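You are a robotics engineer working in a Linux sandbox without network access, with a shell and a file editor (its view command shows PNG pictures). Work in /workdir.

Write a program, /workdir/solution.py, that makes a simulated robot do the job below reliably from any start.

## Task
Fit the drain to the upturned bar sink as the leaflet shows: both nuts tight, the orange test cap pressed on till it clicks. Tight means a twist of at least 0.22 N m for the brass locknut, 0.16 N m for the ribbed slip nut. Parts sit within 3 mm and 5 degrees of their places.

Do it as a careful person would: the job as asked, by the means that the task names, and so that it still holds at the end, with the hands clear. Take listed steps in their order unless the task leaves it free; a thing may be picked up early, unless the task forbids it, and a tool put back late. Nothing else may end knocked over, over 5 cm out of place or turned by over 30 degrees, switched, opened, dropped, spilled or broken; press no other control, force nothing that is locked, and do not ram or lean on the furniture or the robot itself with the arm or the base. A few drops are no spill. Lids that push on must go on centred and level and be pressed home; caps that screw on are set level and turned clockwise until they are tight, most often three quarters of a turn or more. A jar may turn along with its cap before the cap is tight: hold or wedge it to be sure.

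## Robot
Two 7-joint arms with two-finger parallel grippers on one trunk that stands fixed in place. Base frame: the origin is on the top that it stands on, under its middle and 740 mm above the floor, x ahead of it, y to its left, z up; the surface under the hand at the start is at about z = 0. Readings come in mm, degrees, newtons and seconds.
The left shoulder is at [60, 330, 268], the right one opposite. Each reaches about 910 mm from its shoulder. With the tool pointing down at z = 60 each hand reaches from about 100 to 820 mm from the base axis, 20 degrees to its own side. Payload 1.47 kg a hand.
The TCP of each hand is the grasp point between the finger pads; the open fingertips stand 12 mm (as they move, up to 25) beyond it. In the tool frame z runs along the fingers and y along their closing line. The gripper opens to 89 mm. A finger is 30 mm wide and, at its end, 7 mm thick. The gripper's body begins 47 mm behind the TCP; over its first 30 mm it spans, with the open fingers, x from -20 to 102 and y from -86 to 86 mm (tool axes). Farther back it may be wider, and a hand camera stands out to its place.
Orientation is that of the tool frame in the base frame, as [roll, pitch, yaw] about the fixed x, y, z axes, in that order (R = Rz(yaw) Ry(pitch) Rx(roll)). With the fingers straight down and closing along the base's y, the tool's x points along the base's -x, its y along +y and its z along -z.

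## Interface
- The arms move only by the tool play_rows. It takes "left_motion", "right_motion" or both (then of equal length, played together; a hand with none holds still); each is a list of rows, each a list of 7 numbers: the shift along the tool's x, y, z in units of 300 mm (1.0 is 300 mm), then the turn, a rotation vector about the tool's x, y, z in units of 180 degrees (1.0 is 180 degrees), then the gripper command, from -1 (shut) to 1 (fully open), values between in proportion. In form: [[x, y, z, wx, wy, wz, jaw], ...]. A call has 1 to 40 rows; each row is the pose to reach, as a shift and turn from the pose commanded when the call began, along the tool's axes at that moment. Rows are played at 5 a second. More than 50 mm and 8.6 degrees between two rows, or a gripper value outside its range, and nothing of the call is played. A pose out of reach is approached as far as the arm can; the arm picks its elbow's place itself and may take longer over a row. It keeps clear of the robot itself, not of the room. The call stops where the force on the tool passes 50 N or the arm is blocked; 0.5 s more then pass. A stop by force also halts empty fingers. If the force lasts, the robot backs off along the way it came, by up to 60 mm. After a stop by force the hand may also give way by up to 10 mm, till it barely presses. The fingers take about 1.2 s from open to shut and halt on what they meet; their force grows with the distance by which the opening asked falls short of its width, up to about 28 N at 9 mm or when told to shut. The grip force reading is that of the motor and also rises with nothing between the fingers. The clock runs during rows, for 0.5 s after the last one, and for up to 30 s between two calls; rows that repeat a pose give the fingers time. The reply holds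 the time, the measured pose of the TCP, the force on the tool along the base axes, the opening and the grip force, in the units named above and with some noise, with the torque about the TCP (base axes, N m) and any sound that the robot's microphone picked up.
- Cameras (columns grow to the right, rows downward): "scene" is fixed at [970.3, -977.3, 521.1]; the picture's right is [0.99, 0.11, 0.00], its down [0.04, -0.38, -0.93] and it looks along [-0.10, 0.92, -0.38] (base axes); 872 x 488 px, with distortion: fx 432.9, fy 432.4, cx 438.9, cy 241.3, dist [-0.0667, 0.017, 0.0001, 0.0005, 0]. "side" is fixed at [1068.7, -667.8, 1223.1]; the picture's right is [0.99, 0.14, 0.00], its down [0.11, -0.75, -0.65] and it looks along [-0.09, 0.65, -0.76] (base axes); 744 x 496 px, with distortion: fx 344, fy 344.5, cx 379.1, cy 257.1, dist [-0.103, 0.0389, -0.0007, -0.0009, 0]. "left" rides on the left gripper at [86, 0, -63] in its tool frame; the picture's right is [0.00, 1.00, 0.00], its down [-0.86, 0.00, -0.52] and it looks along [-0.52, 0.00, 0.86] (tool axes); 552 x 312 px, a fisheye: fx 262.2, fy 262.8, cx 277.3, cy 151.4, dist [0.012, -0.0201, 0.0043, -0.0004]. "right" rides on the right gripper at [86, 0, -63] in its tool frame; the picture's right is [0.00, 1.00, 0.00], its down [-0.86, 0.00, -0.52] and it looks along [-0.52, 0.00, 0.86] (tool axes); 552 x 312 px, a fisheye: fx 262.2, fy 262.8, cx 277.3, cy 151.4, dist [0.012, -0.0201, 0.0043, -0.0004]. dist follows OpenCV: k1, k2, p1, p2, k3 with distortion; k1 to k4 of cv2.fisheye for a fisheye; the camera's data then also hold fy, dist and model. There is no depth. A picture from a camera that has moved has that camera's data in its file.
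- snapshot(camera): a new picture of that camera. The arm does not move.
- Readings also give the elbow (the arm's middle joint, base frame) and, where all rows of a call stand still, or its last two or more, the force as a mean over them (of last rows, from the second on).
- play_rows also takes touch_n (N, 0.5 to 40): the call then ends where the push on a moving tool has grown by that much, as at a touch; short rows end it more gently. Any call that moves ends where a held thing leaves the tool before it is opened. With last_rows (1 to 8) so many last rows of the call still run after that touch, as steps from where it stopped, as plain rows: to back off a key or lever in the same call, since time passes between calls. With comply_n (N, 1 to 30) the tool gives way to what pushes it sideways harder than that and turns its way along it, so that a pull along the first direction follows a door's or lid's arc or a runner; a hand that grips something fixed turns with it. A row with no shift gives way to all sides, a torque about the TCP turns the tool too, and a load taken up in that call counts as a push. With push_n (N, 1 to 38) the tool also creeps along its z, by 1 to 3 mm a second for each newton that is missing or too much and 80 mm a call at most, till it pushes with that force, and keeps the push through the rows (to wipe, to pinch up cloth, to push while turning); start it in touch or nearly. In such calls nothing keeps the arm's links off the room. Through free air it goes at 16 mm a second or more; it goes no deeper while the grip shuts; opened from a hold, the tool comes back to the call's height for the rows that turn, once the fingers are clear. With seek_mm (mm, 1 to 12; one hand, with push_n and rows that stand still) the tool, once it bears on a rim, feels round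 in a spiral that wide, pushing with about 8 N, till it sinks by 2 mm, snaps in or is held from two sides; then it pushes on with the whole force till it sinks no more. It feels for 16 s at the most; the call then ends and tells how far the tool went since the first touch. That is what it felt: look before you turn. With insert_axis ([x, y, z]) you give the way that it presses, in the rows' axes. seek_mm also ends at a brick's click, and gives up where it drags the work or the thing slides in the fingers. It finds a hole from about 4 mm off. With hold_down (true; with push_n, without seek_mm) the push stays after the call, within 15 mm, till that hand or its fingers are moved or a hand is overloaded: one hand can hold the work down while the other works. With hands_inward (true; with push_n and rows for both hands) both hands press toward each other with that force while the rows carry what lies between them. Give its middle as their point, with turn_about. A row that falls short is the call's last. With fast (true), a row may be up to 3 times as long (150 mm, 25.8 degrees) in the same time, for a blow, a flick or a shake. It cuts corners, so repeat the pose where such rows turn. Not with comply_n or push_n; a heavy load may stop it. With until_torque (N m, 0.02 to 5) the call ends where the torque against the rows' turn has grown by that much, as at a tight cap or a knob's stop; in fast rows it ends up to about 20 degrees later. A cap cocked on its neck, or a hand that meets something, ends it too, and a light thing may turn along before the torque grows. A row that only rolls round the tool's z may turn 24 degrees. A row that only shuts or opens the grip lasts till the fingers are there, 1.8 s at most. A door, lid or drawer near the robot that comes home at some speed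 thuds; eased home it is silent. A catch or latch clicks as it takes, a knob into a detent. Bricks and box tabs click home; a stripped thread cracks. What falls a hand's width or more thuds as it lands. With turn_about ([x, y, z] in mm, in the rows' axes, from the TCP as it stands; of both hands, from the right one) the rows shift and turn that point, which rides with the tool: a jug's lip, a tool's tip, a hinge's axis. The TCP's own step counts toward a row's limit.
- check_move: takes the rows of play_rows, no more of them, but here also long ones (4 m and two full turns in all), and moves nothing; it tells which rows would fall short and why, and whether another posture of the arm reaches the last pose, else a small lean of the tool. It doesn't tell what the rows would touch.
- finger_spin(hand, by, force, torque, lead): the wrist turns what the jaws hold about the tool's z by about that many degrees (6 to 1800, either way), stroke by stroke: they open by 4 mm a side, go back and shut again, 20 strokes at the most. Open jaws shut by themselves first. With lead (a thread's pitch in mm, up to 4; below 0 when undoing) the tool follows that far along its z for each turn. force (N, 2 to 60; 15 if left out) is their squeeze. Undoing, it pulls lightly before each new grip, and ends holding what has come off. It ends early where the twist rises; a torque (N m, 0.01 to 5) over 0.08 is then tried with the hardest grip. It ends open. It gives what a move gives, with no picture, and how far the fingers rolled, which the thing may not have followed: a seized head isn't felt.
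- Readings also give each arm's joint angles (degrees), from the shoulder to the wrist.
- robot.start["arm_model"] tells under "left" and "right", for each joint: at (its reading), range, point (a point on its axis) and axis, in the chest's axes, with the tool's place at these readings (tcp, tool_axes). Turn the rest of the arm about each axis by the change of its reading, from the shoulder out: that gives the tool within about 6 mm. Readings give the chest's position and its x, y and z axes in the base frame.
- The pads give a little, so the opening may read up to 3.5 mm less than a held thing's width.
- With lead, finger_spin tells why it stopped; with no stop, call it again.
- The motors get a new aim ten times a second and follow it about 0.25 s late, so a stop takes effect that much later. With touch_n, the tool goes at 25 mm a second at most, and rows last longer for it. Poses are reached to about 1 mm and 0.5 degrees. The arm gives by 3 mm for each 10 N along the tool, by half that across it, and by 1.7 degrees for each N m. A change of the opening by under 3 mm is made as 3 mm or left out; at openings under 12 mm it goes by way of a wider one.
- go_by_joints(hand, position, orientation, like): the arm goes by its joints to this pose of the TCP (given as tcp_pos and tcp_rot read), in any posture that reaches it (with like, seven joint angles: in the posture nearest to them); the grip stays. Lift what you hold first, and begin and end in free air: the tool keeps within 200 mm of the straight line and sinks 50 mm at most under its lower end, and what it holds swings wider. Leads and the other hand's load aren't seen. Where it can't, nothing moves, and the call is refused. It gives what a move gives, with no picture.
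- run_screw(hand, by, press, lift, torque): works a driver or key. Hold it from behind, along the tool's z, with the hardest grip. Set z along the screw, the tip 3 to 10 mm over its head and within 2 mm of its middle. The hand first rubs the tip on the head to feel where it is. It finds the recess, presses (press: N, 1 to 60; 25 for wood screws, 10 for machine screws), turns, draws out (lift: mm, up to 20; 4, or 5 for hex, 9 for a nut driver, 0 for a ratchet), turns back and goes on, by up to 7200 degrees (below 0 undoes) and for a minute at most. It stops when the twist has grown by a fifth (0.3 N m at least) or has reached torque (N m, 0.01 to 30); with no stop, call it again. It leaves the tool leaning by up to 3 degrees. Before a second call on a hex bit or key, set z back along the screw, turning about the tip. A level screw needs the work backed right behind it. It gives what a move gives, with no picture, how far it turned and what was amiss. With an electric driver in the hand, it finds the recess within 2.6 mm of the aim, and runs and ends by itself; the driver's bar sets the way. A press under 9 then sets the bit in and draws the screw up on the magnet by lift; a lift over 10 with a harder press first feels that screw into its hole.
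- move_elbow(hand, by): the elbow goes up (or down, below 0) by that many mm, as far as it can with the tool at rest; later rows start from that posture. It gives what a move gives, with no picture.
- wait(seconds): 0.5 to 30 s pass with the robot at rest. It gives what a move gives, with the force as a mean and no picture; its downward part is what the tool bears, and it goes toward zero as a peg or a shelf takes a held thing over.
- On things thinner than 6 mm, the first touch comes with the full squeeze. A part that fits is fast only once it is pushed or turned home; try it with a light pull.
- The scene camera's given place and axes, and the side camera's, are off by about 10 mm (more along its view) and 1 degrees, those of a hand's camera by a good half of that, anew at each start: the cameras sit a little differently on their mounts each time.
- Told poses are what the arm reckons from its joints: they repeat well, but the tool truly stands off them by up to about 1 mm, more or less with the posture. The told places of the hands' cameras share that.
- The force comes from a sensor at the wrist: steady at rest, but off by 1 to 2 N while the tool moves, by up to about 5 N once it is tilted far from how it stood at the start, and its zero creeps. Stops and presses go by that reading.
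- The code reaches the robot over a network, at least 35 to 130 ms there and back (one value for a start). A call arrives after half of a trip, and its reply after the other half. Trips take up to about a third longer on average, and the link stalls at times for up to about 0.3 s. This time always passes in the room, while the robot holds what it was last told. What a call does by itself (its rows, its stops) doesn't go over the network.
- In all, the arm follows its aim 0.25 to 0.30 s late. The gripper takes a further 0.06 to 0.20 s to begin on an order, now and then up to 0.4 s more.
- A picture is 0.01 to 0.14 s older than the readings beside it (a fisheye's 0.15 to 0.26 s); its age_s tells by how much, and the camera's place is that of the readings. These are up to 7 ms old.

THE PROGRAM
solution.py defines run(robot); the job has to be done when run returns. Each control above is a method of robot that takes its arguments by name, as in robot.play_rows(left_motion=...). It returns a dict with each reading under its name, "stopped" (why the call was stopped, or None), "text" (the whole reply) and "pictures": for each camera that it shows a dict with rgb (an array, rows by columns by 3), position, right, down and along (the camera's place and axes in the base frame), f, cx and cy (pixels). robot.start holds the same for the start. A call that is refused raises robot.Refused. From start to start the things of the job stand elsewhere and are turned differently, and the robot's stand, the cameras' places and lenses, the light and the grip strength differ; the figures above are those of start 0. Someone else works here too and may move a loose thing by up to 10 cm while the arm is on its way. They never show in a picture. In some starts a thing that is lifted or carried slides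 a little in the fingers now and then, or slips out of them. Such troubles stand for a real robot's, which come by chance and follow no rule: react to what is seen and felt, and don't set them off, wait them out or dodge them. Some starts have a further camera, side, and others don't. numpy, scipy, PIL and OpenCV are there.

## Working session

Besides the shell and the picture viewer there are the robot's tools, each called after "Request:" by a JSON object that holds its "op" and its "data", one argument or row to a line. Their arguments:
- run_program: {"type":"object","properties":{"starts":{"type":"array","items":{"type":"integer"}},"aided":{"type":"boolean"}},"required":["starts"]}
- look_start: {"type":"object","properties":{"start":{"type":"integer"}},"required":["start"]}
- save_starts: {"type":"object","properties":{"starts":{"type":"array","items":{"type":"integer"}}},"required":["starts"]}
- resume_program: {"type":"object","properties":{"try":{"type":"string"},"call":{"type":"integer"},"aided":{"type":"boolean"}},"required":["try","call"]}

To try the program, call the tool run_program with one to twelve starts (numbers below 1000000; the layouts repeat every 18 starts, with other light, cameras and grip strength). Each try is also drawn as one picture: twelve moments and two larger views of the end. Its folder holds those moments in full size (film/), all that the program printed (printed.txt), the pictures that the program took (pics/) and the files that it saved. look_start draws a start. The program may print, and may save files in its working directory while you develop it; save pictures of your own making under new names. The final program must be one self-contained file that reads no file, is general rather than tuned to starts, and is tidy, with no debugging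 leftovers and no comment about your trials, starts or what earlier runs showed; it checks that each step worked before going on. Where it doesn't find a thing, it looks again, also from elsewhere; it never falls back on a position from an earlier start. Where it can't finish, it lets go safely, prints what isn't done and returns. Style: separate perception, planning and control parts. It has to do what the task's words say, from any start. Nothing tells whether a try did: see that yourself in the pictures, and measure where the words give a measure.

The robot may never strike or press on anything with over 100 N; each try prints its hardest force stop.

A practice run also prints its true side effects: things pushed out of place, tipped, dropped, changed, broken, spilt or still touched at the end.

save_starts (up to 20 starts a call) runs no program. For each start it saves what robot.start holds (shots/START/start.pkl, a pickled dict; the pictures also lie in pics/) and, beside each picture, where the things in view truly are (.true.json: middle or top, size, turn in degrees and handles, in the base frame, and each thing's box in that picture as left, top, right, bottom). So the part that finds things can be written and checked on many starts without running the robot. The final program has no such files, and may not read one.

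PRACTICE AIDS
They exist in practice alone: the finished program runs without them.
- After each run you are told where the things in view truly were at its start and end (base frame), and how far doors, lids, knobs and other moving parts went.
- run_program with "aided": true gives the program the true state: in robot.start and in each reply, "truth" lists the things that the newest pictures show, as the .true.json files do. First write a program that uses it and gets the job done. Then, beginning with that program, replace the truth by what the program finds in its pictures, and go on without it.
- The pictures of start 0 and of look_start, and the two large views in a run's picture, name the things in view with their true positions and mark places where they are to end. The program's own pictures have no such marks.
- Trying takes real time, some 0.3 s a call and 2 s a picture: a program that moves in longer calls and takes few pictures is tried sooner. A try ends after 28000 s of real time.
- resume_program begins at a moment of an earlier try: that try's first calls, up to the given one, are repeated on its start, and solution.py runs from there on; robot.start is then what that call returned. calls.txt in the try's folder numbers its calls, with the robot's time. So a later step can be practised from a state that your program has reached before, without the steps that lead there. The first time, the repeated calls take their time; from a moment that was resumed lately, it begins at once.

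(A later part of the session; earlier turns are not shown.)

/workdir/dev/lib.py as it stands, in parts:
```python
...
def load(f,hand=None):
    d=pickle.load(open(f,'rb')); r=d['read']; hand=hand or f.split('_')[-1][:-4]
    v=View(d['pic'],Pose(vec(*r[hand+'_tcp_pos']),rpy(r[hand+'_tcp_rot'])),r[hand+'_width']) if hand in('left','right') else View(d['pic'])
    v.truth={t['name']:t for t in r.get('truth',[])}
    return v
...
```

Request:
{"op": "run_program", "data": {
  "starts": [1,2,4,5,7,10,11,12,13,15,16,17],
  "aided": true
}}

```text
start 1: the program ran to its end; ended at 29 s after 25 calls; force stops 0; side effects: none; picture: runs/021_start1/film.png
truly, at the start (base frame, mm): upturned bar sink middle [479.0, 4.0, 70.0], turned -168.0 degrees; rubber gasket middle [583.0, -278.0, 23.0], turned 88.0 degrees; friction ring middle [500.0, -344.0, 22.0], turned 88.0 degrees; tailpiece washer middle [584.0, 227.0, 8.0], turned -32.0 degrees; flanged tailpiece middle [318.0, 363.0, 17.0], turned 88.0 degrees; brass locknut middle [423.0, -271.0, 27.0], turned 88.0 degrees; ribbed slip nut middle [610.0, 446.0, 9.0], turned 179.0 degrees; test cap middle [543.0, 315.0, 19.0], turned 102.0 degrees; leaflet middle [190.0, 51.0, 133.0], turned 88.0 degrees; pipe board middle [467.0, 308.0, 15.0], turned 96.0 degrees
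truly, at the end (base frame, mm): upturned bar sink middle [479.0, 4.0, 70.0], turned -168.0 degrees; rubber gasket middle [583.0, -278.0, 23.0], turned 88.0 degrees; friction ring middle [500.0, -344.0, 22.0], turned 88.0 degrees; tailpiece washer middle [584.0, 227.0, 8.0], turned -32.0 degrees; flanged tailpiece middle [318.0, 363.0, 17.0], turned 88.0 degrees; brass locknut middle [423.0, -271.0, 27.0], turned 88.0 degrees; ribbed slip nut middle [610.0, 446.0, 9.0], turned 179.0 degrees; test cap middle [543.0, 315.0, 19.0], turned 102.0 degrees; leaflet middle [190.0, 51.0, 133.0], turned 88.0 degrees; ring board middle [501.0, -309.0, 11.0], turned 88.0 degrees; pipe board middle [467.0, 308.0, 15.0], turned 96.0 degrees
(array([400.,   0.,   0.]), 640, 90, 31, 15) cost 4 0 [400.1 -39.6 541.8] [ 78.2 -16.  -40.1  86.   13.9  86.9 -50.8] 0.3
(array([480., -20.,   0.]), 640, 0, 31, 15) cost 3 0 [440.5 -20.  541.7] [ 76.5  -7.3 -22.9  81.7 -27.4  85.7  50.6] 0.1
(array([479.,   4., 140.]), 300, 0, 24) cost 1 0 [463.    4.4 345. ] [ 82.1  -5.9 -34.  109.3 -24.2  61.   56.9] 0.1
(array([479.,   4., 140.]), 190, -70, 0) cost 2 0 [483.3  -7.1 239.8] [ 71.3  14.3 -37.9 100.5   9.1  68.4 100.9] 0.1
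(array([479.,   4., 140.]), 190, 20, 0) cost 1 0 [490.5   8.2 239.4] [ 66.   16.9 -32.2  96.5   9.8  69.5  11.5] 0.3
(array([479.,   4., 140.]), 190, 110, 12) cost 2 0 [482.1  -4.2 239.5] [ 58.   10.4 -26.9 104.7  18.4  64.4 -85.9] 0.3

start 2: the program ran to its end; ended at 30 s after 26 calls; force stops 0; side effects: none; picture: runs/021_start2/film.png
truly, at the start (base frame, mm): upturned bar sink middle [493.0, 123.0, 70.0], turned -21.0 degrees; rubber gasket middle [604.0, -173.0, 23.0], turned 96.0 degrees; friction ring middle [532.0, -251.0, 22.0], turned 96.0 degrees; tailpiece washer middle [373.0, 339.0, 6.0], turned 138.0 degrees; flanged tailpiece middle [350.0, 439.0, 38.0], turned -62.0 degrees; brass locknut middle [445.0, -190.0, 27.0], turned 96.0 degrees; ribbed slip nut middle [554.0, 548.0, 9.0], turned 114.0 degrees; test cap middle [634.0, 412.0, 10.0], turned 178.0 degrees; leaflet middle [197.0, 28.0, 133.0], turned 90.0 degrees; ring board middle [528.0, -216.0, 11.0], turned 96.0 degrees
truly, at the end (base frame, mm): upturned bar sink middle [493.0, 123.0, 70.0], turned -21.0 degrees; rubber gasket middle [604.0, -173.0, 23.0], turned 96.0 degrees; friction ring middle [532.0, -251.0, 22.0], turned 96.0 degrees; tailpiece washer middle [373.0, 339.0, 6.0], turned 138.0 degrees; flanged tailpiece middle [350.0, 439.0, 38.0], turned -62.0 degrees; brass locknut middle [445.0, -190.0, 27.0], turned 96.0 degrees; ribbed slip nut middle [554.0, 548.0, 9.0], turned 114.0 degrees; test cap middle [634.0, 412.0, 10.0], turned 178.0 degrees; leaflet middle [197.0, 28.0, 133.0], turned 90.0 degrees; pipe board middle [490.0, 410.0, 15.0], turned 90.0 degrees; ring board middle [528.0, -216.0, 11.0], turned 96.0 degrees
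(array([400.,   0.,   0.]), 640, 90, 31, 15) cost 5 0 [399.9 -39.9 542.1] [ 77.9 -16.  -39.8  86.1  13.9  86.9 -50.9] 0.2
(array([480., -20.,   0.]), 640, 0, 31, 15) cost 3 0 [440.5 -20.1 541.1] [ 71.2  -7.2 -18.2  82.  -26.6  85.2  50.3] 0.1
(array([493., 123., 140.]), 300, 0, 24) cost 2 0 [477.4 123.1 345.4] [ 73.5  16.6 -23.7  84.4 -13.4  65.7  55.5] 0.1
(array([493., 123., 140.]), 190, -70, 0) cost 2 0 [497.2 111.3 239.7] [ 60.9  32.1 -22.7  73.5  12.2  76.7 108.6] 0.1
(array([493., 123., 140.]), 190, 20, 0) cost 1 0 [504.6 127.6 239.4] [ 59.7  36.7 -22.1  66.1  13.2  79.6  19.3] 0.2
(array([493., 123., 140.]), 190, 110, 12) cost 2 0 [496.4 114.8 239.9] [ 55.3  27.5 -18.1  80.9  20.8  69.9 -77.3] 0.3

start 4: the program ran to its end; ended at 28 s after 26 calls; force stops 0; side effects: none; picture: runs/021_start4/film.png
truly, at the start (base frame, mm): upturned bar sink middle [420.0, 36.0, 70.0], turned 51.0 degrees; rubber gasket middle [280.0, -229.0, 23.0], turned 45.0 degrees; friction ring middle [174.0, -221.0, 22.0], turned 45.0 degrees; tailpiece washer middle [680.0, 70.0, 6.0], turned -172.0 degrees; flanged tailpiece middle [476.0, 290.0, 17.0], turned -126.0 degrees; brass locknut middle [168.0, -115.0, 27.0], turned 45.0 degrees; ribbed slip nut middle [718.0, 267.0, 15.0], turned -118.0 degrees; test cap middle [588.0, 177.0, 19.0], turned 101.0 degrees; leaflet middle [281.0, 324.0, 133.0], turned 46.0 degrees; ring board middle [199.0, -196.0, 11.0], turned 45.0 degrees
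truly, at the end (base frame, mm): upturned bar sink middle [420.0, 36.0, 70.0], turned 51.0 degrees; rubber gasket middle [280.0, -229.0, 23.0], turned 45.0 degrees; friction ring middle [174.0, -221.0, 22.0], turned 45.0 degrees; tailpiece washer middle [680.0, 70.0, 6.0], turned -172.0 degrees; flanged tailpiece middle [476.0, 290.0, 17.0], turned -126.0 degrees; brass locknut middle [168.0, -115.0, 27.0], turned 45.0 degrees; ribbed slip nut middle [718.0, 267.0, 15.0], turned -118.0 degrees; test cap middle [588.0, 177.0, 19.0], turned 101.0 degrees; leaflet middle [281.0, 324.0, 133.0], turned 46.0 degrees; pipe board middle [618.0, 230.0, 15.0], turned 47.0 degrees; ring board middle [199.0, -196.0, 11.0], turned 45.0 degrees
(array([400.,   0.,   0.]), 640, 90, 31, 15) cost 3 0 [400.  -39.9 541.1] [102.4 -25.6 -51.9  86.9  -0.2  85.  -41. ] 0.1
(array([480., -20.,   0.]), 640, 0, 31, 15) cost 3 0 [440.1 -20.  541.8] [ 95.7  -9.  -38.7  81.4 -31.   87.2  52.8] 0.1
(array([420.,  36., 140.]), 300, 0, 24) cost 1 0 [404.5  35.8 345.2] [ 92.   -8.9 -34.5 111.1 -27.9  65.2  66.7] 0.2
(array([420.,  36., 140.]), 190, -70, 0) cost 2 0 [424.3  23.8 239.5] [ 81.    8.6 -39.1 106.8   5.9  66.5 109.9] 0.1
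(array([420.,  36., 140.]), 190, 20, 0) cost 1 0 [431.4  40.1 239.9] [ 76.4  12.  -34.4 102.5   7.2  67.9  20. ] 0.3
(array([420.,  36., 140.]), 190, 110, 12) cost 2 0 [423.1  28.1 239.8] [ 64.9   4.5 -25.5 111.6  15.2  61.2 -77.6] 0.3

start 5: the program ran to its end; ended at 28 s after 26 calls; force stops 0; side effects: none; picture: runs/021_start5/film.png
truly, at the start (base frame, mm): upturned bar sink middle [512.0, 29.0, 70.0], turned 161.0 degrees; rubber gasket middle [559.0, -258.0, 23.0], turned 82.0 degrees; friction ring middle [471.0, -317.0, 22.0], turned 82.0 degrees; tailpiece washer middle [386.0, 319.0, 11.0], turned 130.0 degrees; flanged tailpiece middle [549.0, 218.0, 17.0], turned -5.0 degrees; brass locknut middle [401.0, -237.0, 27.0], turned 82.0 degrees; ribbed slip nut middle [635.0, 463.0, 9.0], turned 164.0 degrees; test cap middle [467.0, 263.0, 16.0], turned -70.0 degrees; pipe board middle [490.0, 360.0, 15.0], turned 90.0 degrees; leaflet middle [192.0, 26.0, 133.0], turned 89.0 degrees; ring board middle [475.0, -282.0, 11.0], turned 82.0 degrees
truly, at the end (base frame, mm): upturned bar sink middle [512.0, 29.0, 70.0], turned 161.0 degrees; rubber gasket middle [559.0, -258.0, 23.0], turned 82.0 degrees; friction ring middle [471.0, -317.0, 22.0], turned 82.0 degrees; tailpiece washer middle [386.0, 319.0, 11.0], turned 130.0 degrees; flanged tailpiece middle [549.0, 218.0, 17.0], turned -5.0 degrees; brass locknut middle [401.0, -237.0, 27.0], turned 82.0 degrees; ribbed slip nut middle [635.0, 463.0, 9.0], turned 164.0 degrees; test cap middle [467.0, 263.0, 16.0], turned -70.0 degrees; pipe board middle [490.0, 360.0, 15.0], turned 90.0 degrees; leaflet middle [192.0, 26.0, 133.0], turned 89.0 degrees; ring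 board middle [475.0, -282.0, 11.0], turned 82.0 degrees
(array([400.,   0.,   0.]), 640, 90, 31, 15) cost 4 0 [400.3 -39.4 541.6] [ 78.2 -15.9 -40.   85.9  13.8  87.  -50.7] 0.2
(array([480., -20.,   0.]), 640, 0, 31, 15) cost 3 0 [440.4 -20.1 541.8] [ 70.8  -7.2 -18.   81.8 -26.3  85.3  50. ] 0.1
(array([512.,  29., 140.]), 300, 0, 24) cost 1 0 [496.3  29.1 345.3] [ 64.7   3.2 -19.9 100.7 -18.   60.2  51.7] 0.1
(array([512.,  29., 140.]), 190, -70, 0) cost 2 0 [516.4  17.3 239.2] [ 56.6  21.3 -23.7  89.3   9.   71.3 101.3] 0.1
(array([512.,  29., 140.]), 190, 20, 0) cost 1 0 [523.7  33.3 239.6] [ 54.   24.1 -20.2  84.8   8.4  72.4  13.1] 0.2
(array([512.,  29., 140.]), 190, 110, 12) cost 2 0 [514.8  20.9 240.2] [ 51.2  18.6 -21.   93.4  19.7  68.  -85.9] 0.3

start 7: the program ran to its end; ended at 32 s after 28 calls; force stops 0; side effects: none; picture: runs/021_start7/film.png
truly, at the start (base frame, mm): upturned bar sink middle [516.0, 9.0, 70.0], turned 91.0 degrees; rubber gasket middle [569.0, -235.0, 23.0], turned 101.0 degrees; friction ring middle [504.0, -320.0, 22.0], turned 101.0 degrees; tailpiece washer middle [349.0, 229.0, 6.0], turned 169.0 degrees; flanged tailpiece middle [426.0, 484.0, 17.0], turned 168.0 degrees; brass locknut middle [412.0, -267.0, 27.0], turned 101.0 degrees; ribbed slip nut middle [606.0, 267.0, 13.0], turned 97.0 degrees; test cap middle [632.0, 356.0, 10.0], turned 92.0 degrees; leaflet middle [212.0, -58.0, 133.0], turned 84.0 degrees; ring board middle [497.0, -285.0, 11.0], turned 101.0 degrees; pipe board middle [490.0, 360.0, 15.0], turned 90.0 degrees
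truly, at the end (base frame, mm): upturned bar sink middle [516.0, 9.0, 70.0], turned 91.0 degrees; rubber gasket middle [569.0, -235.0, 23.0], turned 101.0 degrees; friction ring middle [504.0, -320.0, 22.0], turned 101.0 degrees; tailpiece washer middle [349.0, 229.0, 6.0], turned 169.0 degrees; flanged tailpiece middle [426.0, 484.0, 17.0], turned 168.0 degrees; brass locknut middle [412.0, -267.0, 27.0], turned 101.0 degrees; ribbed slip nut middle [606.0, 267.0, 13.0], turned 97.0 degrees; test cap middle [632.0, 356.0, 10.0], turned 92.0 degrees; leaflet middle [212.0, -58.0, 133.0], turned 84.0 degrees; ring board middle [497.0, -285.0, 11.0], turned 101.0 degrees; pipe board middle [490.0, 360.0, 15.0], turned 90.0 degrees
(array([400.,   0.,   0.]), 640, 90, 31, 15) cost 4 0 [399.6 -39.3 541.5] [ 77.6 -15.9 -39.6  86.   14.   87.  -51. ] 0.2
(array([480., -20.,   0.]), 640, 0, 31, 15) cost 3 0 [440.9 -20.1 541.8] [ 75.9  -7.3 -22.4  81.7 -27.3  85.6  50.6] 0.1
(array([516.,   9., 140.]), 300, 0, 24) cost 1 0 [500.4   8.7 345. ] [ 68.8   0.8 -25.6 103.5 -18.6  59.1  50.5] 0.1
(array([516.,   9., 140.]), 190, -70, 0) cost 2 0 [519.9  -2.6 239.6] [ 56.8  19.5 -25.4  92.    8.9  70.5  99.6] 0.1
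(array([516.,   9., 140.]), 190, 20, 0) cost 1 0 [527.4  13.4 239.4] [ 52.1  21.9 -19.5  87.8   7.6  71.3  11.7] 0.2
(array([516.,   9., 140.]), 190, 110, 12) cost 2 0 [519.5   1.1 240.1] [ 51.1  17.3 -23.   95.4  20.3  67.8 -88.2] 0.3

start 10: the program ran to its end; ended at 28 s after 26 calls; force stops 0; side effects: none; picture: runs/021_start10/film.png
truly, at the start (base frame, mm): upturned bar sink middle [476.0, 30.0, 70.0], turned 104.0 degrees; rubber gasket middle [590.0, -233.0, 23.0], turned 103.0 degrees; friction ring middle [528.0, -319.0, 22.0], turned 103.0 degrees; tailpiece washer middle [376.0, 274.0, 6.0], turned 117.0 degrees; flanged tailpiece middle [419.0, 507.0, 18.0], turned 3.0 degrees; brass locknut middle [434.0, -269.0, 27.0], turned 103.0 degrees; ribbed slip nut middle [623.0, 234.0, 9.0], turned 1.0 degrees; test cap middle [554.0, 492.0, 10.0], turned -22.0 degrees; leaflet middle [170.0, -30.0, 133.0], turned 87.0 degrees; ring board middle [520.0, -285.0, 11.0], turned 103.0 degrees
truly, at the end (base frame, mm): upturned bar sink middle [476.0, 30.0, 70.0], turned 104.0 degrees; rubber gasket middle [590.0, -233.0, 23.0], turned 103.0 degrees; friction ring middle [528.0, -319.0, 22.0], turned 103.0 degrees; tailpiece washer middle [376.0, 274.0, 6.0], turned 117.0 degrees; flanged tailpiece middle [419.0, 507.0, 18.0], turned 3.0 degrees; brass locknut middle [434.0, -269.0, 27.0], turned 103.0 degrees; ribbed slip nut middle [623.0, 234.0, 9.0], turned 1.0 degrees; test cap middle [554.0, 492.0, 10.0], turned -22.0 degrees; leaflet middle [170.0, -30.0, 133.0], turned 87.0 degrees; ring board middle [520.0, -285.0, 11.0], turned 103.0 degrees; pipe board middle [490.0, 360.0, 15.0], turned 90.0 degrees
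(array([400.,   0.,   0.]), 640, 90, 31, 15) cost 3 0 [400.2 -40.  542.1] [ 77.3 -15.7 -39.6  85.9  14.4  87.1 -51.2] 0.1
(array([480., -20.,   0.]), 640, 0, 31, 15) cost 3 0 [440.2 -20.2 541.3] [ 75.8  -7.5 -22.2  82.  -27.3  85.4  50.6] 0.1
(array([476.,  30., 140.]), 300, 0, 24) cost 1 0 [460.6  29.7 345.1] [ 71.3  -1.6 -22.3 105.6 -21.1  61.3  56.8] 0.1
(array([476.,  30., 140.]), 190, -70, 0) cost 2 0 [480.1  18.4 239.6] [ 59.3  15.3 -22.4  97.    6.2  69.1 105.3] 0.1
(array([476.,  30., 140.]), 190, 20, 0) cost 1 0 [487.8  34.3 239.3] [ 59.9  18.6 -23.   92.8   7.8  70.2  15.4] 0.2
(array([476.,  30., 140.]), 190, 110, 12) cost 2 0 [478.6  21.9 239.8] [ 55.5  12.6 -22.1 101.6  18.3  64.8 -83.6] 0.3

start 11: the program ran to its end; ended at 28 s after 26 calls; force stops 0; side effects: none; picture: runs/021_start11/film.png
truly, at the start (base frame, mm): upturned bar sink middle [491.0, 17.0, 70.0], turned 74.0 degrees; rubber gasket middle [629.0, -254.0, 23.0], turned 90.0 degrees; friction ring middle [550.0, -325.0, 22.0], turned 90.0 degrees; tailpiece washer middle [543.0, 307.0, 15.0], turned 160.0 degrees; flanged tailpiece middle [440.0, 341.0, 47.0], turned 84.0 degrees; brass locknut middle [469.0, -255.0, 27.0], turned 90.0 degrees; ribbed slip nut middle [533.0, 378.0, 18.0], turned -106.0 degrees; test cap middle [364.0, 303.0, 16.0], turned 105.0 degrees; leaflet middle [193.0, -4.0, 133.0], turned 85.0 degrees; ring board middle [549.0, -290.0, 11.0], turned 90.0 degrees; pipe board middle [486.0, 320.0, 15.0], turned 68.0 degrees
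truly, at the end (base frame, mm): upturned bar sink middle [491.0, 17.0, 70.0], turned 74.0 degrees; rubber gasket middle [629.0, -254.0, 23.0], turned 90.0 degrees; friction ring middle [550.0, -325.0, 22.0], turned 90.0 degrees; tailpiece washer middle [543.0, 307.0, 15.0], turned 160.0 degrees; flanged tailpiece middle [440.0, 341.0, 47.0], turned 84.0 degrees; brass locknut middle [469.0, -255.0, 27.0], turned 90.0 degrees; ribbed slip nut middle [533.0, 378.0, 18.0], turned -106.0 degrees; test cap middle [364.0, 303.0, 16.0], turned 105.0 degrees; leaflet middle [193.0, -4.0, 133.0], turned 85.0 degrees; ring board middle [549.0, -290.0, 11.0], turned 90.0 degrees; pipe board middle [486.0, 320.0, 15.0], turned 68.0 degrees
(array([400.,   0.,   0.]), 640, 90, 31, 15) cost 3 0 [399.8 -39.6 541.7] [ 77.8 -16.3 -39.6  86.5  14.   86.5 -51. ] 0.1
(array([480., -20.,   0.]), 640, 0, 31, 15) cost 3 0 [440.5 -19.9 541.7] [ 77.4  -7.4 -23.6  81.7 -27.5  85.7  50.8] 0.1
(array([491.,  17., 140.]), 300, 0, 24) cost 1 0 [475.6  16.9 345.1] [ 71.7  -1.5 -25.  105.8 -21.   60.4  54.6] 0.1
(array([491.,  17., 140.]), 190, -70, 0) cost 2 0 [495.    5.3 239.6] [ 62.5  16.7 -28.7  96.    8.5  69.5 101.9] 0.1
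(array([491.,  17., 140.]), 190, 20, 0) cost 1 0 [502.8  21.3 239.9] [ 59.7  19.6 -25.3  91.8   8.6  70.5  13. ] 0.2
(array([491.,  17., 140.]), 190, 110, 12) cost 2 0 [493.9   8.5 240.2] [ 52.2  13.6 -20.8 100.   18.   65.9 -85.1] 0.2

start 12: the program ran to its end; ended at 27 s after 25 calls; force stops 0; side effects: none; picture: runs/021_start12/film.png
truly, at the start (base frame, mm): upturned bar sink middle [514.0, 72.0, 70.0], turned 99.0 degrees; rubber gasket middle [623.0, -174.0, 23.0], turned 87.0 degrees; friction ring middle [539.0, -240.0, 22.0], turned 87.0 degrees; tailpiece washer middle [402.0, 423.0, 15.0], turned -179.0 degrees; flanged tailpiece middle [627.0, 347.0, 38.0], turned -101.0 degrees; brass locknut middle [463.0, -166.0, 27.0], turned 87.0 degrees; ribbed slip nut middle [481.0, 550.0, 14.0], turned -145.0 degrees; test cap middle [406.0, 276.0, 10.0], turned -4.0 degrees; leaflet middle [182.0, 42.0, 133.0], turned 91.0 degrees; ring board middle [541.0, -205.0, 11.0], turned 87.0 degrees
truly, at the end (base frame, mm): upturned bar sink middle [514.0, 72.0, 70.0], turned 99.0 degrees; rubber gasket middle [623.0, -174.0, 23.0], turned 87.0 degrees; friction ring middle [539.0, -240.0, 22.0], turned 87.0 degrees; tailpiece washer middle [402.0, 423.0, 15.0], turned -179.0 degrees; flanged tailpiece middle [627.0, 347.0, 38.0], turned -101.0 degrees; brass locknut middle [463.0, -166.0, 27.0], turned 87.0 degrees; ribbed slip nut middle [481.0, 550.0, 14.0], turned -145.0 degrees; test cap middle [406.0, 276.0, 10.0], turned -4.0 degrees; ring board middle [541.0, -205.0, 11.0], turned 87.0 degrees; leaflet middle [182.0, 42.0, 133.0], turned 91.0 degrees; pipe board middle [467.0, 443.0, 15.0], turned 105.0 degrees
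(array([400.,   0.,   0.]), 640, 90, 31, 15) cost 4 0 [399.9 -39.5 541.7] [ 78.2 -16.  -40.   86.1  13.9  86.9 -50.8] 0.2
(array([480., -20.,   0.]), 640, 0, 31, 15) cost 3 0 [440.  -20.3 541.8] [ 76.9  -7.4 -23.   81.8 -27.6  85.8  50.7] 0.1
(array([514.,  72., 140.]), 300, 0, 24) cost 1 0 [498.   72.3 344.7] [ 70.3  10.3 -24.1  92.8 -15.1  61.9  52.4] 0.1
(array([514.,  72., 140.]), 190, -70, 0) cost 2 0 [518.   59.9 239.5] [ 58.3  27.6 -24.   80.4  11.4  74.3 103.6] 0.1
(array([514.,  72., 140.]), 190, 20, 0) cost 1 0 [525.6  76.  239.6] [ 55.6  31.3 -20.9  74.1  11.   76.7  15.2] 0.2
(array([514.,  72., 140.]), 190, 110, 12) cost 2 0 [517.   63.6 239.7] [ 52.2  24.2 -19.7  85.8  20.8  69.6 -82.8] 0.3

start 13: the program ran to its end; ended at 31 s after 30 calls; force stops 0; side effects: none; picture: runs/021_start13/film.png
truly, at the start (base frame, mm): upturned bar sink middle [498.0, 9.0, 70.0], turned 12.0 degrees; rubber gasket middle [618.0, -266.0, 23.0], turned 77.0 degrees; friction ring middle [525.0, -316.0, 22.0], turned 77.0 degrees; tailpiece washer middle [621.0, 299.0, 17.0], turned 88.0 degrees; flanged tailpiece middle [370.0, 237.0, 38.0], turned -126.0 degrees; brass locknut middle [462.0, -230.0, 27.0], turned 77.0 degrees; ribbed slip nut middle [388.0, 424.0, 9.0], turned -25.0 degrees; test cap middle [634.0, 405.0, 19.0], turned -55.0 degrees; leaflet middle [194.0, 67.0, 133.0], turned 88.0 degrees; ring board middle [532.0, -282.0, 11.0], turned 77.0 degrees
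truly, at the end (base frame, mm): upturned bar sink middle [498.0, 9.0, 70.0], turned 12.0 degrees; rubber gasket middle [618.0, -266.0, 23.0], turned 77.0 degrees; friction ring middle [525.0, -316.0, 22.0], turned 77.0 degrees; tailpiece washer middle [621.0, 299.0, 17.0], turned 88.0 degrees; flanged tailpiece middle [370.0, 237.0, 38.0], turned -126.0 degrees; brass locknut middle [462.0, -230.0, 27.0], turned 77.0 degrees; ribbed slip nut middle [388.0, 424.0, 9.0], turned -25.0 degrees; test cap middle [634.0, 405.0, 19.0], turned -55.0 degrees; leaflet middle [194.0, 67.0, 133.0], turned 88.0 degrees; ring board middle [532.0, -282.0, 11.0], turned 77.0 degrees; pipe board middle [548.0, 358.0, 15.0], turned 99.0 degrees
(array([400.,   0.,   0.]), 640, 90, 31, 15) cost 4 0 [400.  -39.8 541.8] [ 77.7 -15.9 -39.7  86.   14.   87.  -51.1] 0.2
(array([480., -20.,   0.]), 640, 0, 31, 15) cost 3 0 [440.3 -20.2 541.9] [ 70.8  -7.2 -18.   81.8 -26.2  85.2  50. ] 0.1
(array([498.,   9., 140.]), 300, 0, 24) cost 1 0 [482.3   9.  344.9] [ 65.1  -1.8 -20.  106.2 -20.   59.6  52.7] 0.1
(array([498.,   9., 140.]), 190, -70, 0) cost 2 0 [502.3  -2.2 239.7] [ 57.2  16.2 -23.7  96.    6.8  69.1 102. ] 0.1
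(array([498.,   9., 140.]), 190, 20, 0) cost 1 0 [509.6  13.6 239.1] [ 52.6  18.7 -18.   92.1   6.2  69.9  13.4] 0.3
(array([498.,   9., 140.]), 190, 110, 12) cost 2 0 [501.2   0.8 239.9] [ 50.3  13.9 -20.   99.5  18.   66.1 -86.4] 0.3

start 15: the program ran to its end; ended at 33 s after 29 calls; force stops 0; side effects: none; picture: runs/021_start15/film.png
truly, at the start (base frame, mm): upturned bar sink middle [472.0, 13.0, 70.0], turned -79.0 degrees; rubber gasket middle [600.0, -233.0, 23.0], turned 95.0 degrees; friction ring middle [527.0, -310.0, 22.0], turned 95.0 degrees; tailpiece washer middle [626.0, 371.0, 6.0], turned -102.0 degrees; flanged tailpiece middle [627.0, 492.0, 38.0], turned 129.0 degrees; brass locknut middle [441.0, -247.0, 27.0], turned 95.0 degrees; ribbed slip nut middle [492.0, 491.0, 9.0], turned -45.0 degrees; test cap middle [370.0, 394.0, 19.0], turned -139.0 degrees; leaflet middle [181.0, -12.0, 133.0], turned 96.0 degrees; ring board middle [524.0, -275.0, 11.0], turned 95.0 degrees; pipe board middle [462.0, 332.0, 15.0], turned 93.0 degrees
truly, at the end (base frame, mm): upturned bar sink middle [472.0, 13.0, 70.0], turned -79.0 degrees; rubber gasket middle [600.0, -233.0, 23.0], turned 95.0 degrees; friction ring middle [527.0, -310.0, 22.0], turned 95.0 degrees; tailpiece washer middle [626.0, 371.0, 6.0], turned -102.0 degrees; flanged tailpiece middle [627.0, 492.0, 38.0], turned 129.0 degrees; brass locknut middle [441.0, -247.0, 27.0], turned 95.0 degrees; ribbed slip nut middle [492.0, 491.0, 9.0], turned -45.0 degrees; test cap middle [370.0, 394.0, 19.0], turned -139.0 degrees; leaflet middle [181.0, -12.0, 133.0], turned 96.0 degrees; ring board middle [524.0, -275.0, 11.0], turned 95.0 degrees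; pipe board middle [462.0, 332.0, 15.0], turned 93.0 degrees
(array([400.,   0.,   0.]), 640, 90, 31, 15) cost 14 0 [399.9 -39.6 541.5] [ 150.8   15.9 -138.8   83.8   41.2   98.3  -68.6] 0.2
(array([480., -20.,   0.]), 640, 0, 31, 15) cost 2 0 [440.4 -19.9 541.6] [ 146.7   22.3 -119.1   83.     4.4   80.5   30.6] 0.1
(array([472.,  13., 140.]), 300, 0, 24) cost 1 0 [455.9  12.9 345. ] [ 144.3   22.2 -107.9  110.     7.6   57.5   35.5] 0.1
(array([472.,  13., 140.]), 190, -70, 0) cost 4 0 [475.8   1.4 239.3] [ 95.7  24.3 -67.7 100.2  23.7  71.4  92.1] 0.1
(array([472.,  13., 140.]), 190, 20, 0) cost 2 0 [483.5  17.1 239.3] [ 87.6  24.7 -58.5  95.6  22.   72.4   4.5] 0.2
(array([472.,  13., 140.]), 190, 110, 12) cost 2 0 [475.    4.7 240. ] [ 81.   14.4 -51.6 104.1  25.3  66.7 -89.7] 0.2

start 16: the program ran to its end; ended at 30 s after 29 calls; force stops 0; side effects: none; picture: runs/021_start16/film.png
truly, at the start (base frame, mm): upturned bar sink middle [490.0, 89.0, 70.0], turned 9.0 degrees; rubber gasket middle [615.0, -184.0, 23.0], turned 91.0 degrees; friction ring middle [537.0, -256.0, 22.0], turned 91.0 degrees; tailpiece washer middle [523.0, 548.0, 6.0], turned -24.0 degrees; flanged tailpiece middle [531.0, 281.0, 38.0], turned -12.0 degrees; brass locknut middle [456.0, -188.0, 27.0], turned 91.0 degrees; ribbed slip nut middle [629.0, 502.0, 9.0], turned 59.0 degrees; test cap middle [368.0, 297.0, 10.0], turned 109.0 degrees; leaflet middle [200.0, -9.0, 133.0], turned 96.0 degrees; pipe board middle [490.0, 410.0, 15.0], turned 90.0 degrees
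truly, at the end (base frame, mm): upturned bar sink middle [490.0, 89.0, 70.0], turned 9.0 degrees; rubber gasket middle [615.0, -184.0, 23.0], turned 91.0 degrees; friction ring middle [537.0, -256.0, 22.0], turned 91.0 degrees; tailpiece washer middle [523.0, 548.0, 6.0], turned -24.0 degrees; flanged tailpiece middle [531.0, 281.0, 38.0], turned -12.0 degrees; brass locknut middle [456.0, -188.0, 27.0], turned 91.0 degrees; ribbed slip nut middle [629.0, 502.0, 9.0], turned 59.0 degrees; test cap middle [368.0, 297.0, 10.0], turned 109.0 degrees; leaflet middle [200.0, -9.0, 133.0], turned 96.0 degrees; ring board middle [536.0, -221.0, 11.0], turned 91.0 degrees; pipe board middle [490.0, 410.0, 15.0], turned 90.0 degrees
(array([400.,   0.,   0.]), 640, 90, 31, 15) cost 4 0 [399.6 -39.5 541.4] [ 78.4 -16.3 -40.   86.3  13.6  86.7 -50.7] 0.2
(array([480., -20.,   0.]), 640, 0, 31, 15) cost 3 0 [440.8 -19.8 541.9] [ 75.2  -7.1 -21.9  81.4 -27.   85.7  50.5] 0.1
(array([490.,  89., 140.]), 300, 0, 24) cost 1 0 [474.3  88.7 344.9] [ 70.7   9.7 -20.9  92.9 -16.6  63.3  56.2] 0.1
(array([490.,  89., 140.]), 190, -70, 0) cost 2 0 [494.4  77.9 239.4] [ 59.5  26.2 -21.4  81.9   9.7  73.9 107.4] 0.1
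(array([490.,  89., 140.]), 190, 20, 0) cost 1 0 [501.3  93.  239.6] [ 57.   29.3 -18.3  76.7   9.   75.5  18.5] 0.2
(array([490.,  89., 140.]), 190, 110, 12) cost 2 0 [492.8  80.9 239.7] [ 54.2  21.9 -18.1  89.   19.7  67.5 -79.5] 0.3

start 17: the program ran to its end; ended at 27 s after 26 calls; force stops 0; side effects: none; picture: runs/021_start17/film.png
truly, at the start (base frame, mm): upturned bar sink middle [438.0, 35.0, 70.0], turned 48.0 degrees; rubber gasket middle [331.0, -248.0, 23.0], turned 31.0 degrees; friction ring middle [230.0, -216.0, 22.0], turned 31.0 degrees; tailpiece washer middle [674.0, 416.0, 11.0], turned -107.0 degrees; flanged tailpiece middle [702.0, 100.0, 38.0], turned 13.0 degrees; brass locknut middle [248.0, -111.0, 27.0], turned 31.0 degrees; ribbed slip nut middle [588.0, 155.0, 9.0], turned 46.0 degrees; test cap middle [714.0, 367.0, 19.0], turned -145.0 degrees; leaflet middle [277.0, 303.0, 133.0], turned 49.0 degrees
truly, at the end (base frame, mm): upturned bar sink middle [438.0, 35.0, 70.0], turned 48.0 degrees; rubber gasket middle [331.0, -248.0, 23.0], turned 31.0 degrees; friction ring middle [230.0, -216.0, 22.0], turned 31.0 degrees; tailpiece washer middle [674.0, 416.0, 11.0], turned -107.0 degrees; flanged tailpiece middle [702.0, 100.0, 38.0], turned 13.0 degrees; brass locknut middle [248.0, -111.0, 27.0], turned 31.0 degrees; ribbed slip nut middle [588.0, 155.0, 9.0], turned 46.0 degrees; test cap middle [714.0, 367.0, 19.0], turned -145.0 degrees; leaflet middle [277.0, 303.0, 133.0], turned 49.0 degrees; ring board middle [260.0, -197.0, 11.0], turned 31.0 degrees; pipe board middle [690.0, 288.0, 15.0], turned 46.0 degrees
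(array([400.,   0.,   0.]), 640, 90, 31, 15) cost 3 0 [399.8 -39.7 541.3] [101.3 -24.9 -51.6  86.8   0.8  85.1 -41.7] 0.1
(array([480., -20.,   0.]), 640, 0, 31, 15) cost 3 0 [440.5 -19.8 541.5] [ 92.8  -8.7 -36.4  81.6 -30.4  86.7  52.7] 0.1
(array([438.,  35., 140.]), 300, 0, 24) cost 1 0 [422.5  35.4 344.9] [ 88.7  -6.5 -33.9 109.5 -25.9  63.7  63.7] 0.1
(array([438.,  35., 140.]), 190, -70, 0) cost 2 0 [442.5  23.  239.6] [ 73.5  11.1 -33.4 103.4   6.5  67.6 108. ] 0.1
(array([438.,  35., 140.]), 190, 20, 0) cost 1 0 [449.2  39.3 239.6] [ 66.9  13.8 -26.2  99.3   6.4  68.7  19.2] 0.3
(array([438.,  35., 140.]), 190, 110, 12) cost 2 0 [440.8  26.7 239.9] [ 54.6   6.8 -16.8 108.6  15.4  62.  -78.9] 0.3
```

```bash
cd /workdir && python - <<'E'
import glob,pickle,cv2,numpy as np
rows=[]
for i in (1,2):
  for ss in ((1,4,7),(11,15,17)):
    rows.append(np.hstack([pickle.load(open(f'runs/021_start{s}/p_00{i}_right.pkl','rb'))['pic']['rgb'] for s in ss]))
cv2.imwrite('pics/m.png',np.vstack(rows)[...,::-1])
E
```

```text
(no output)
```

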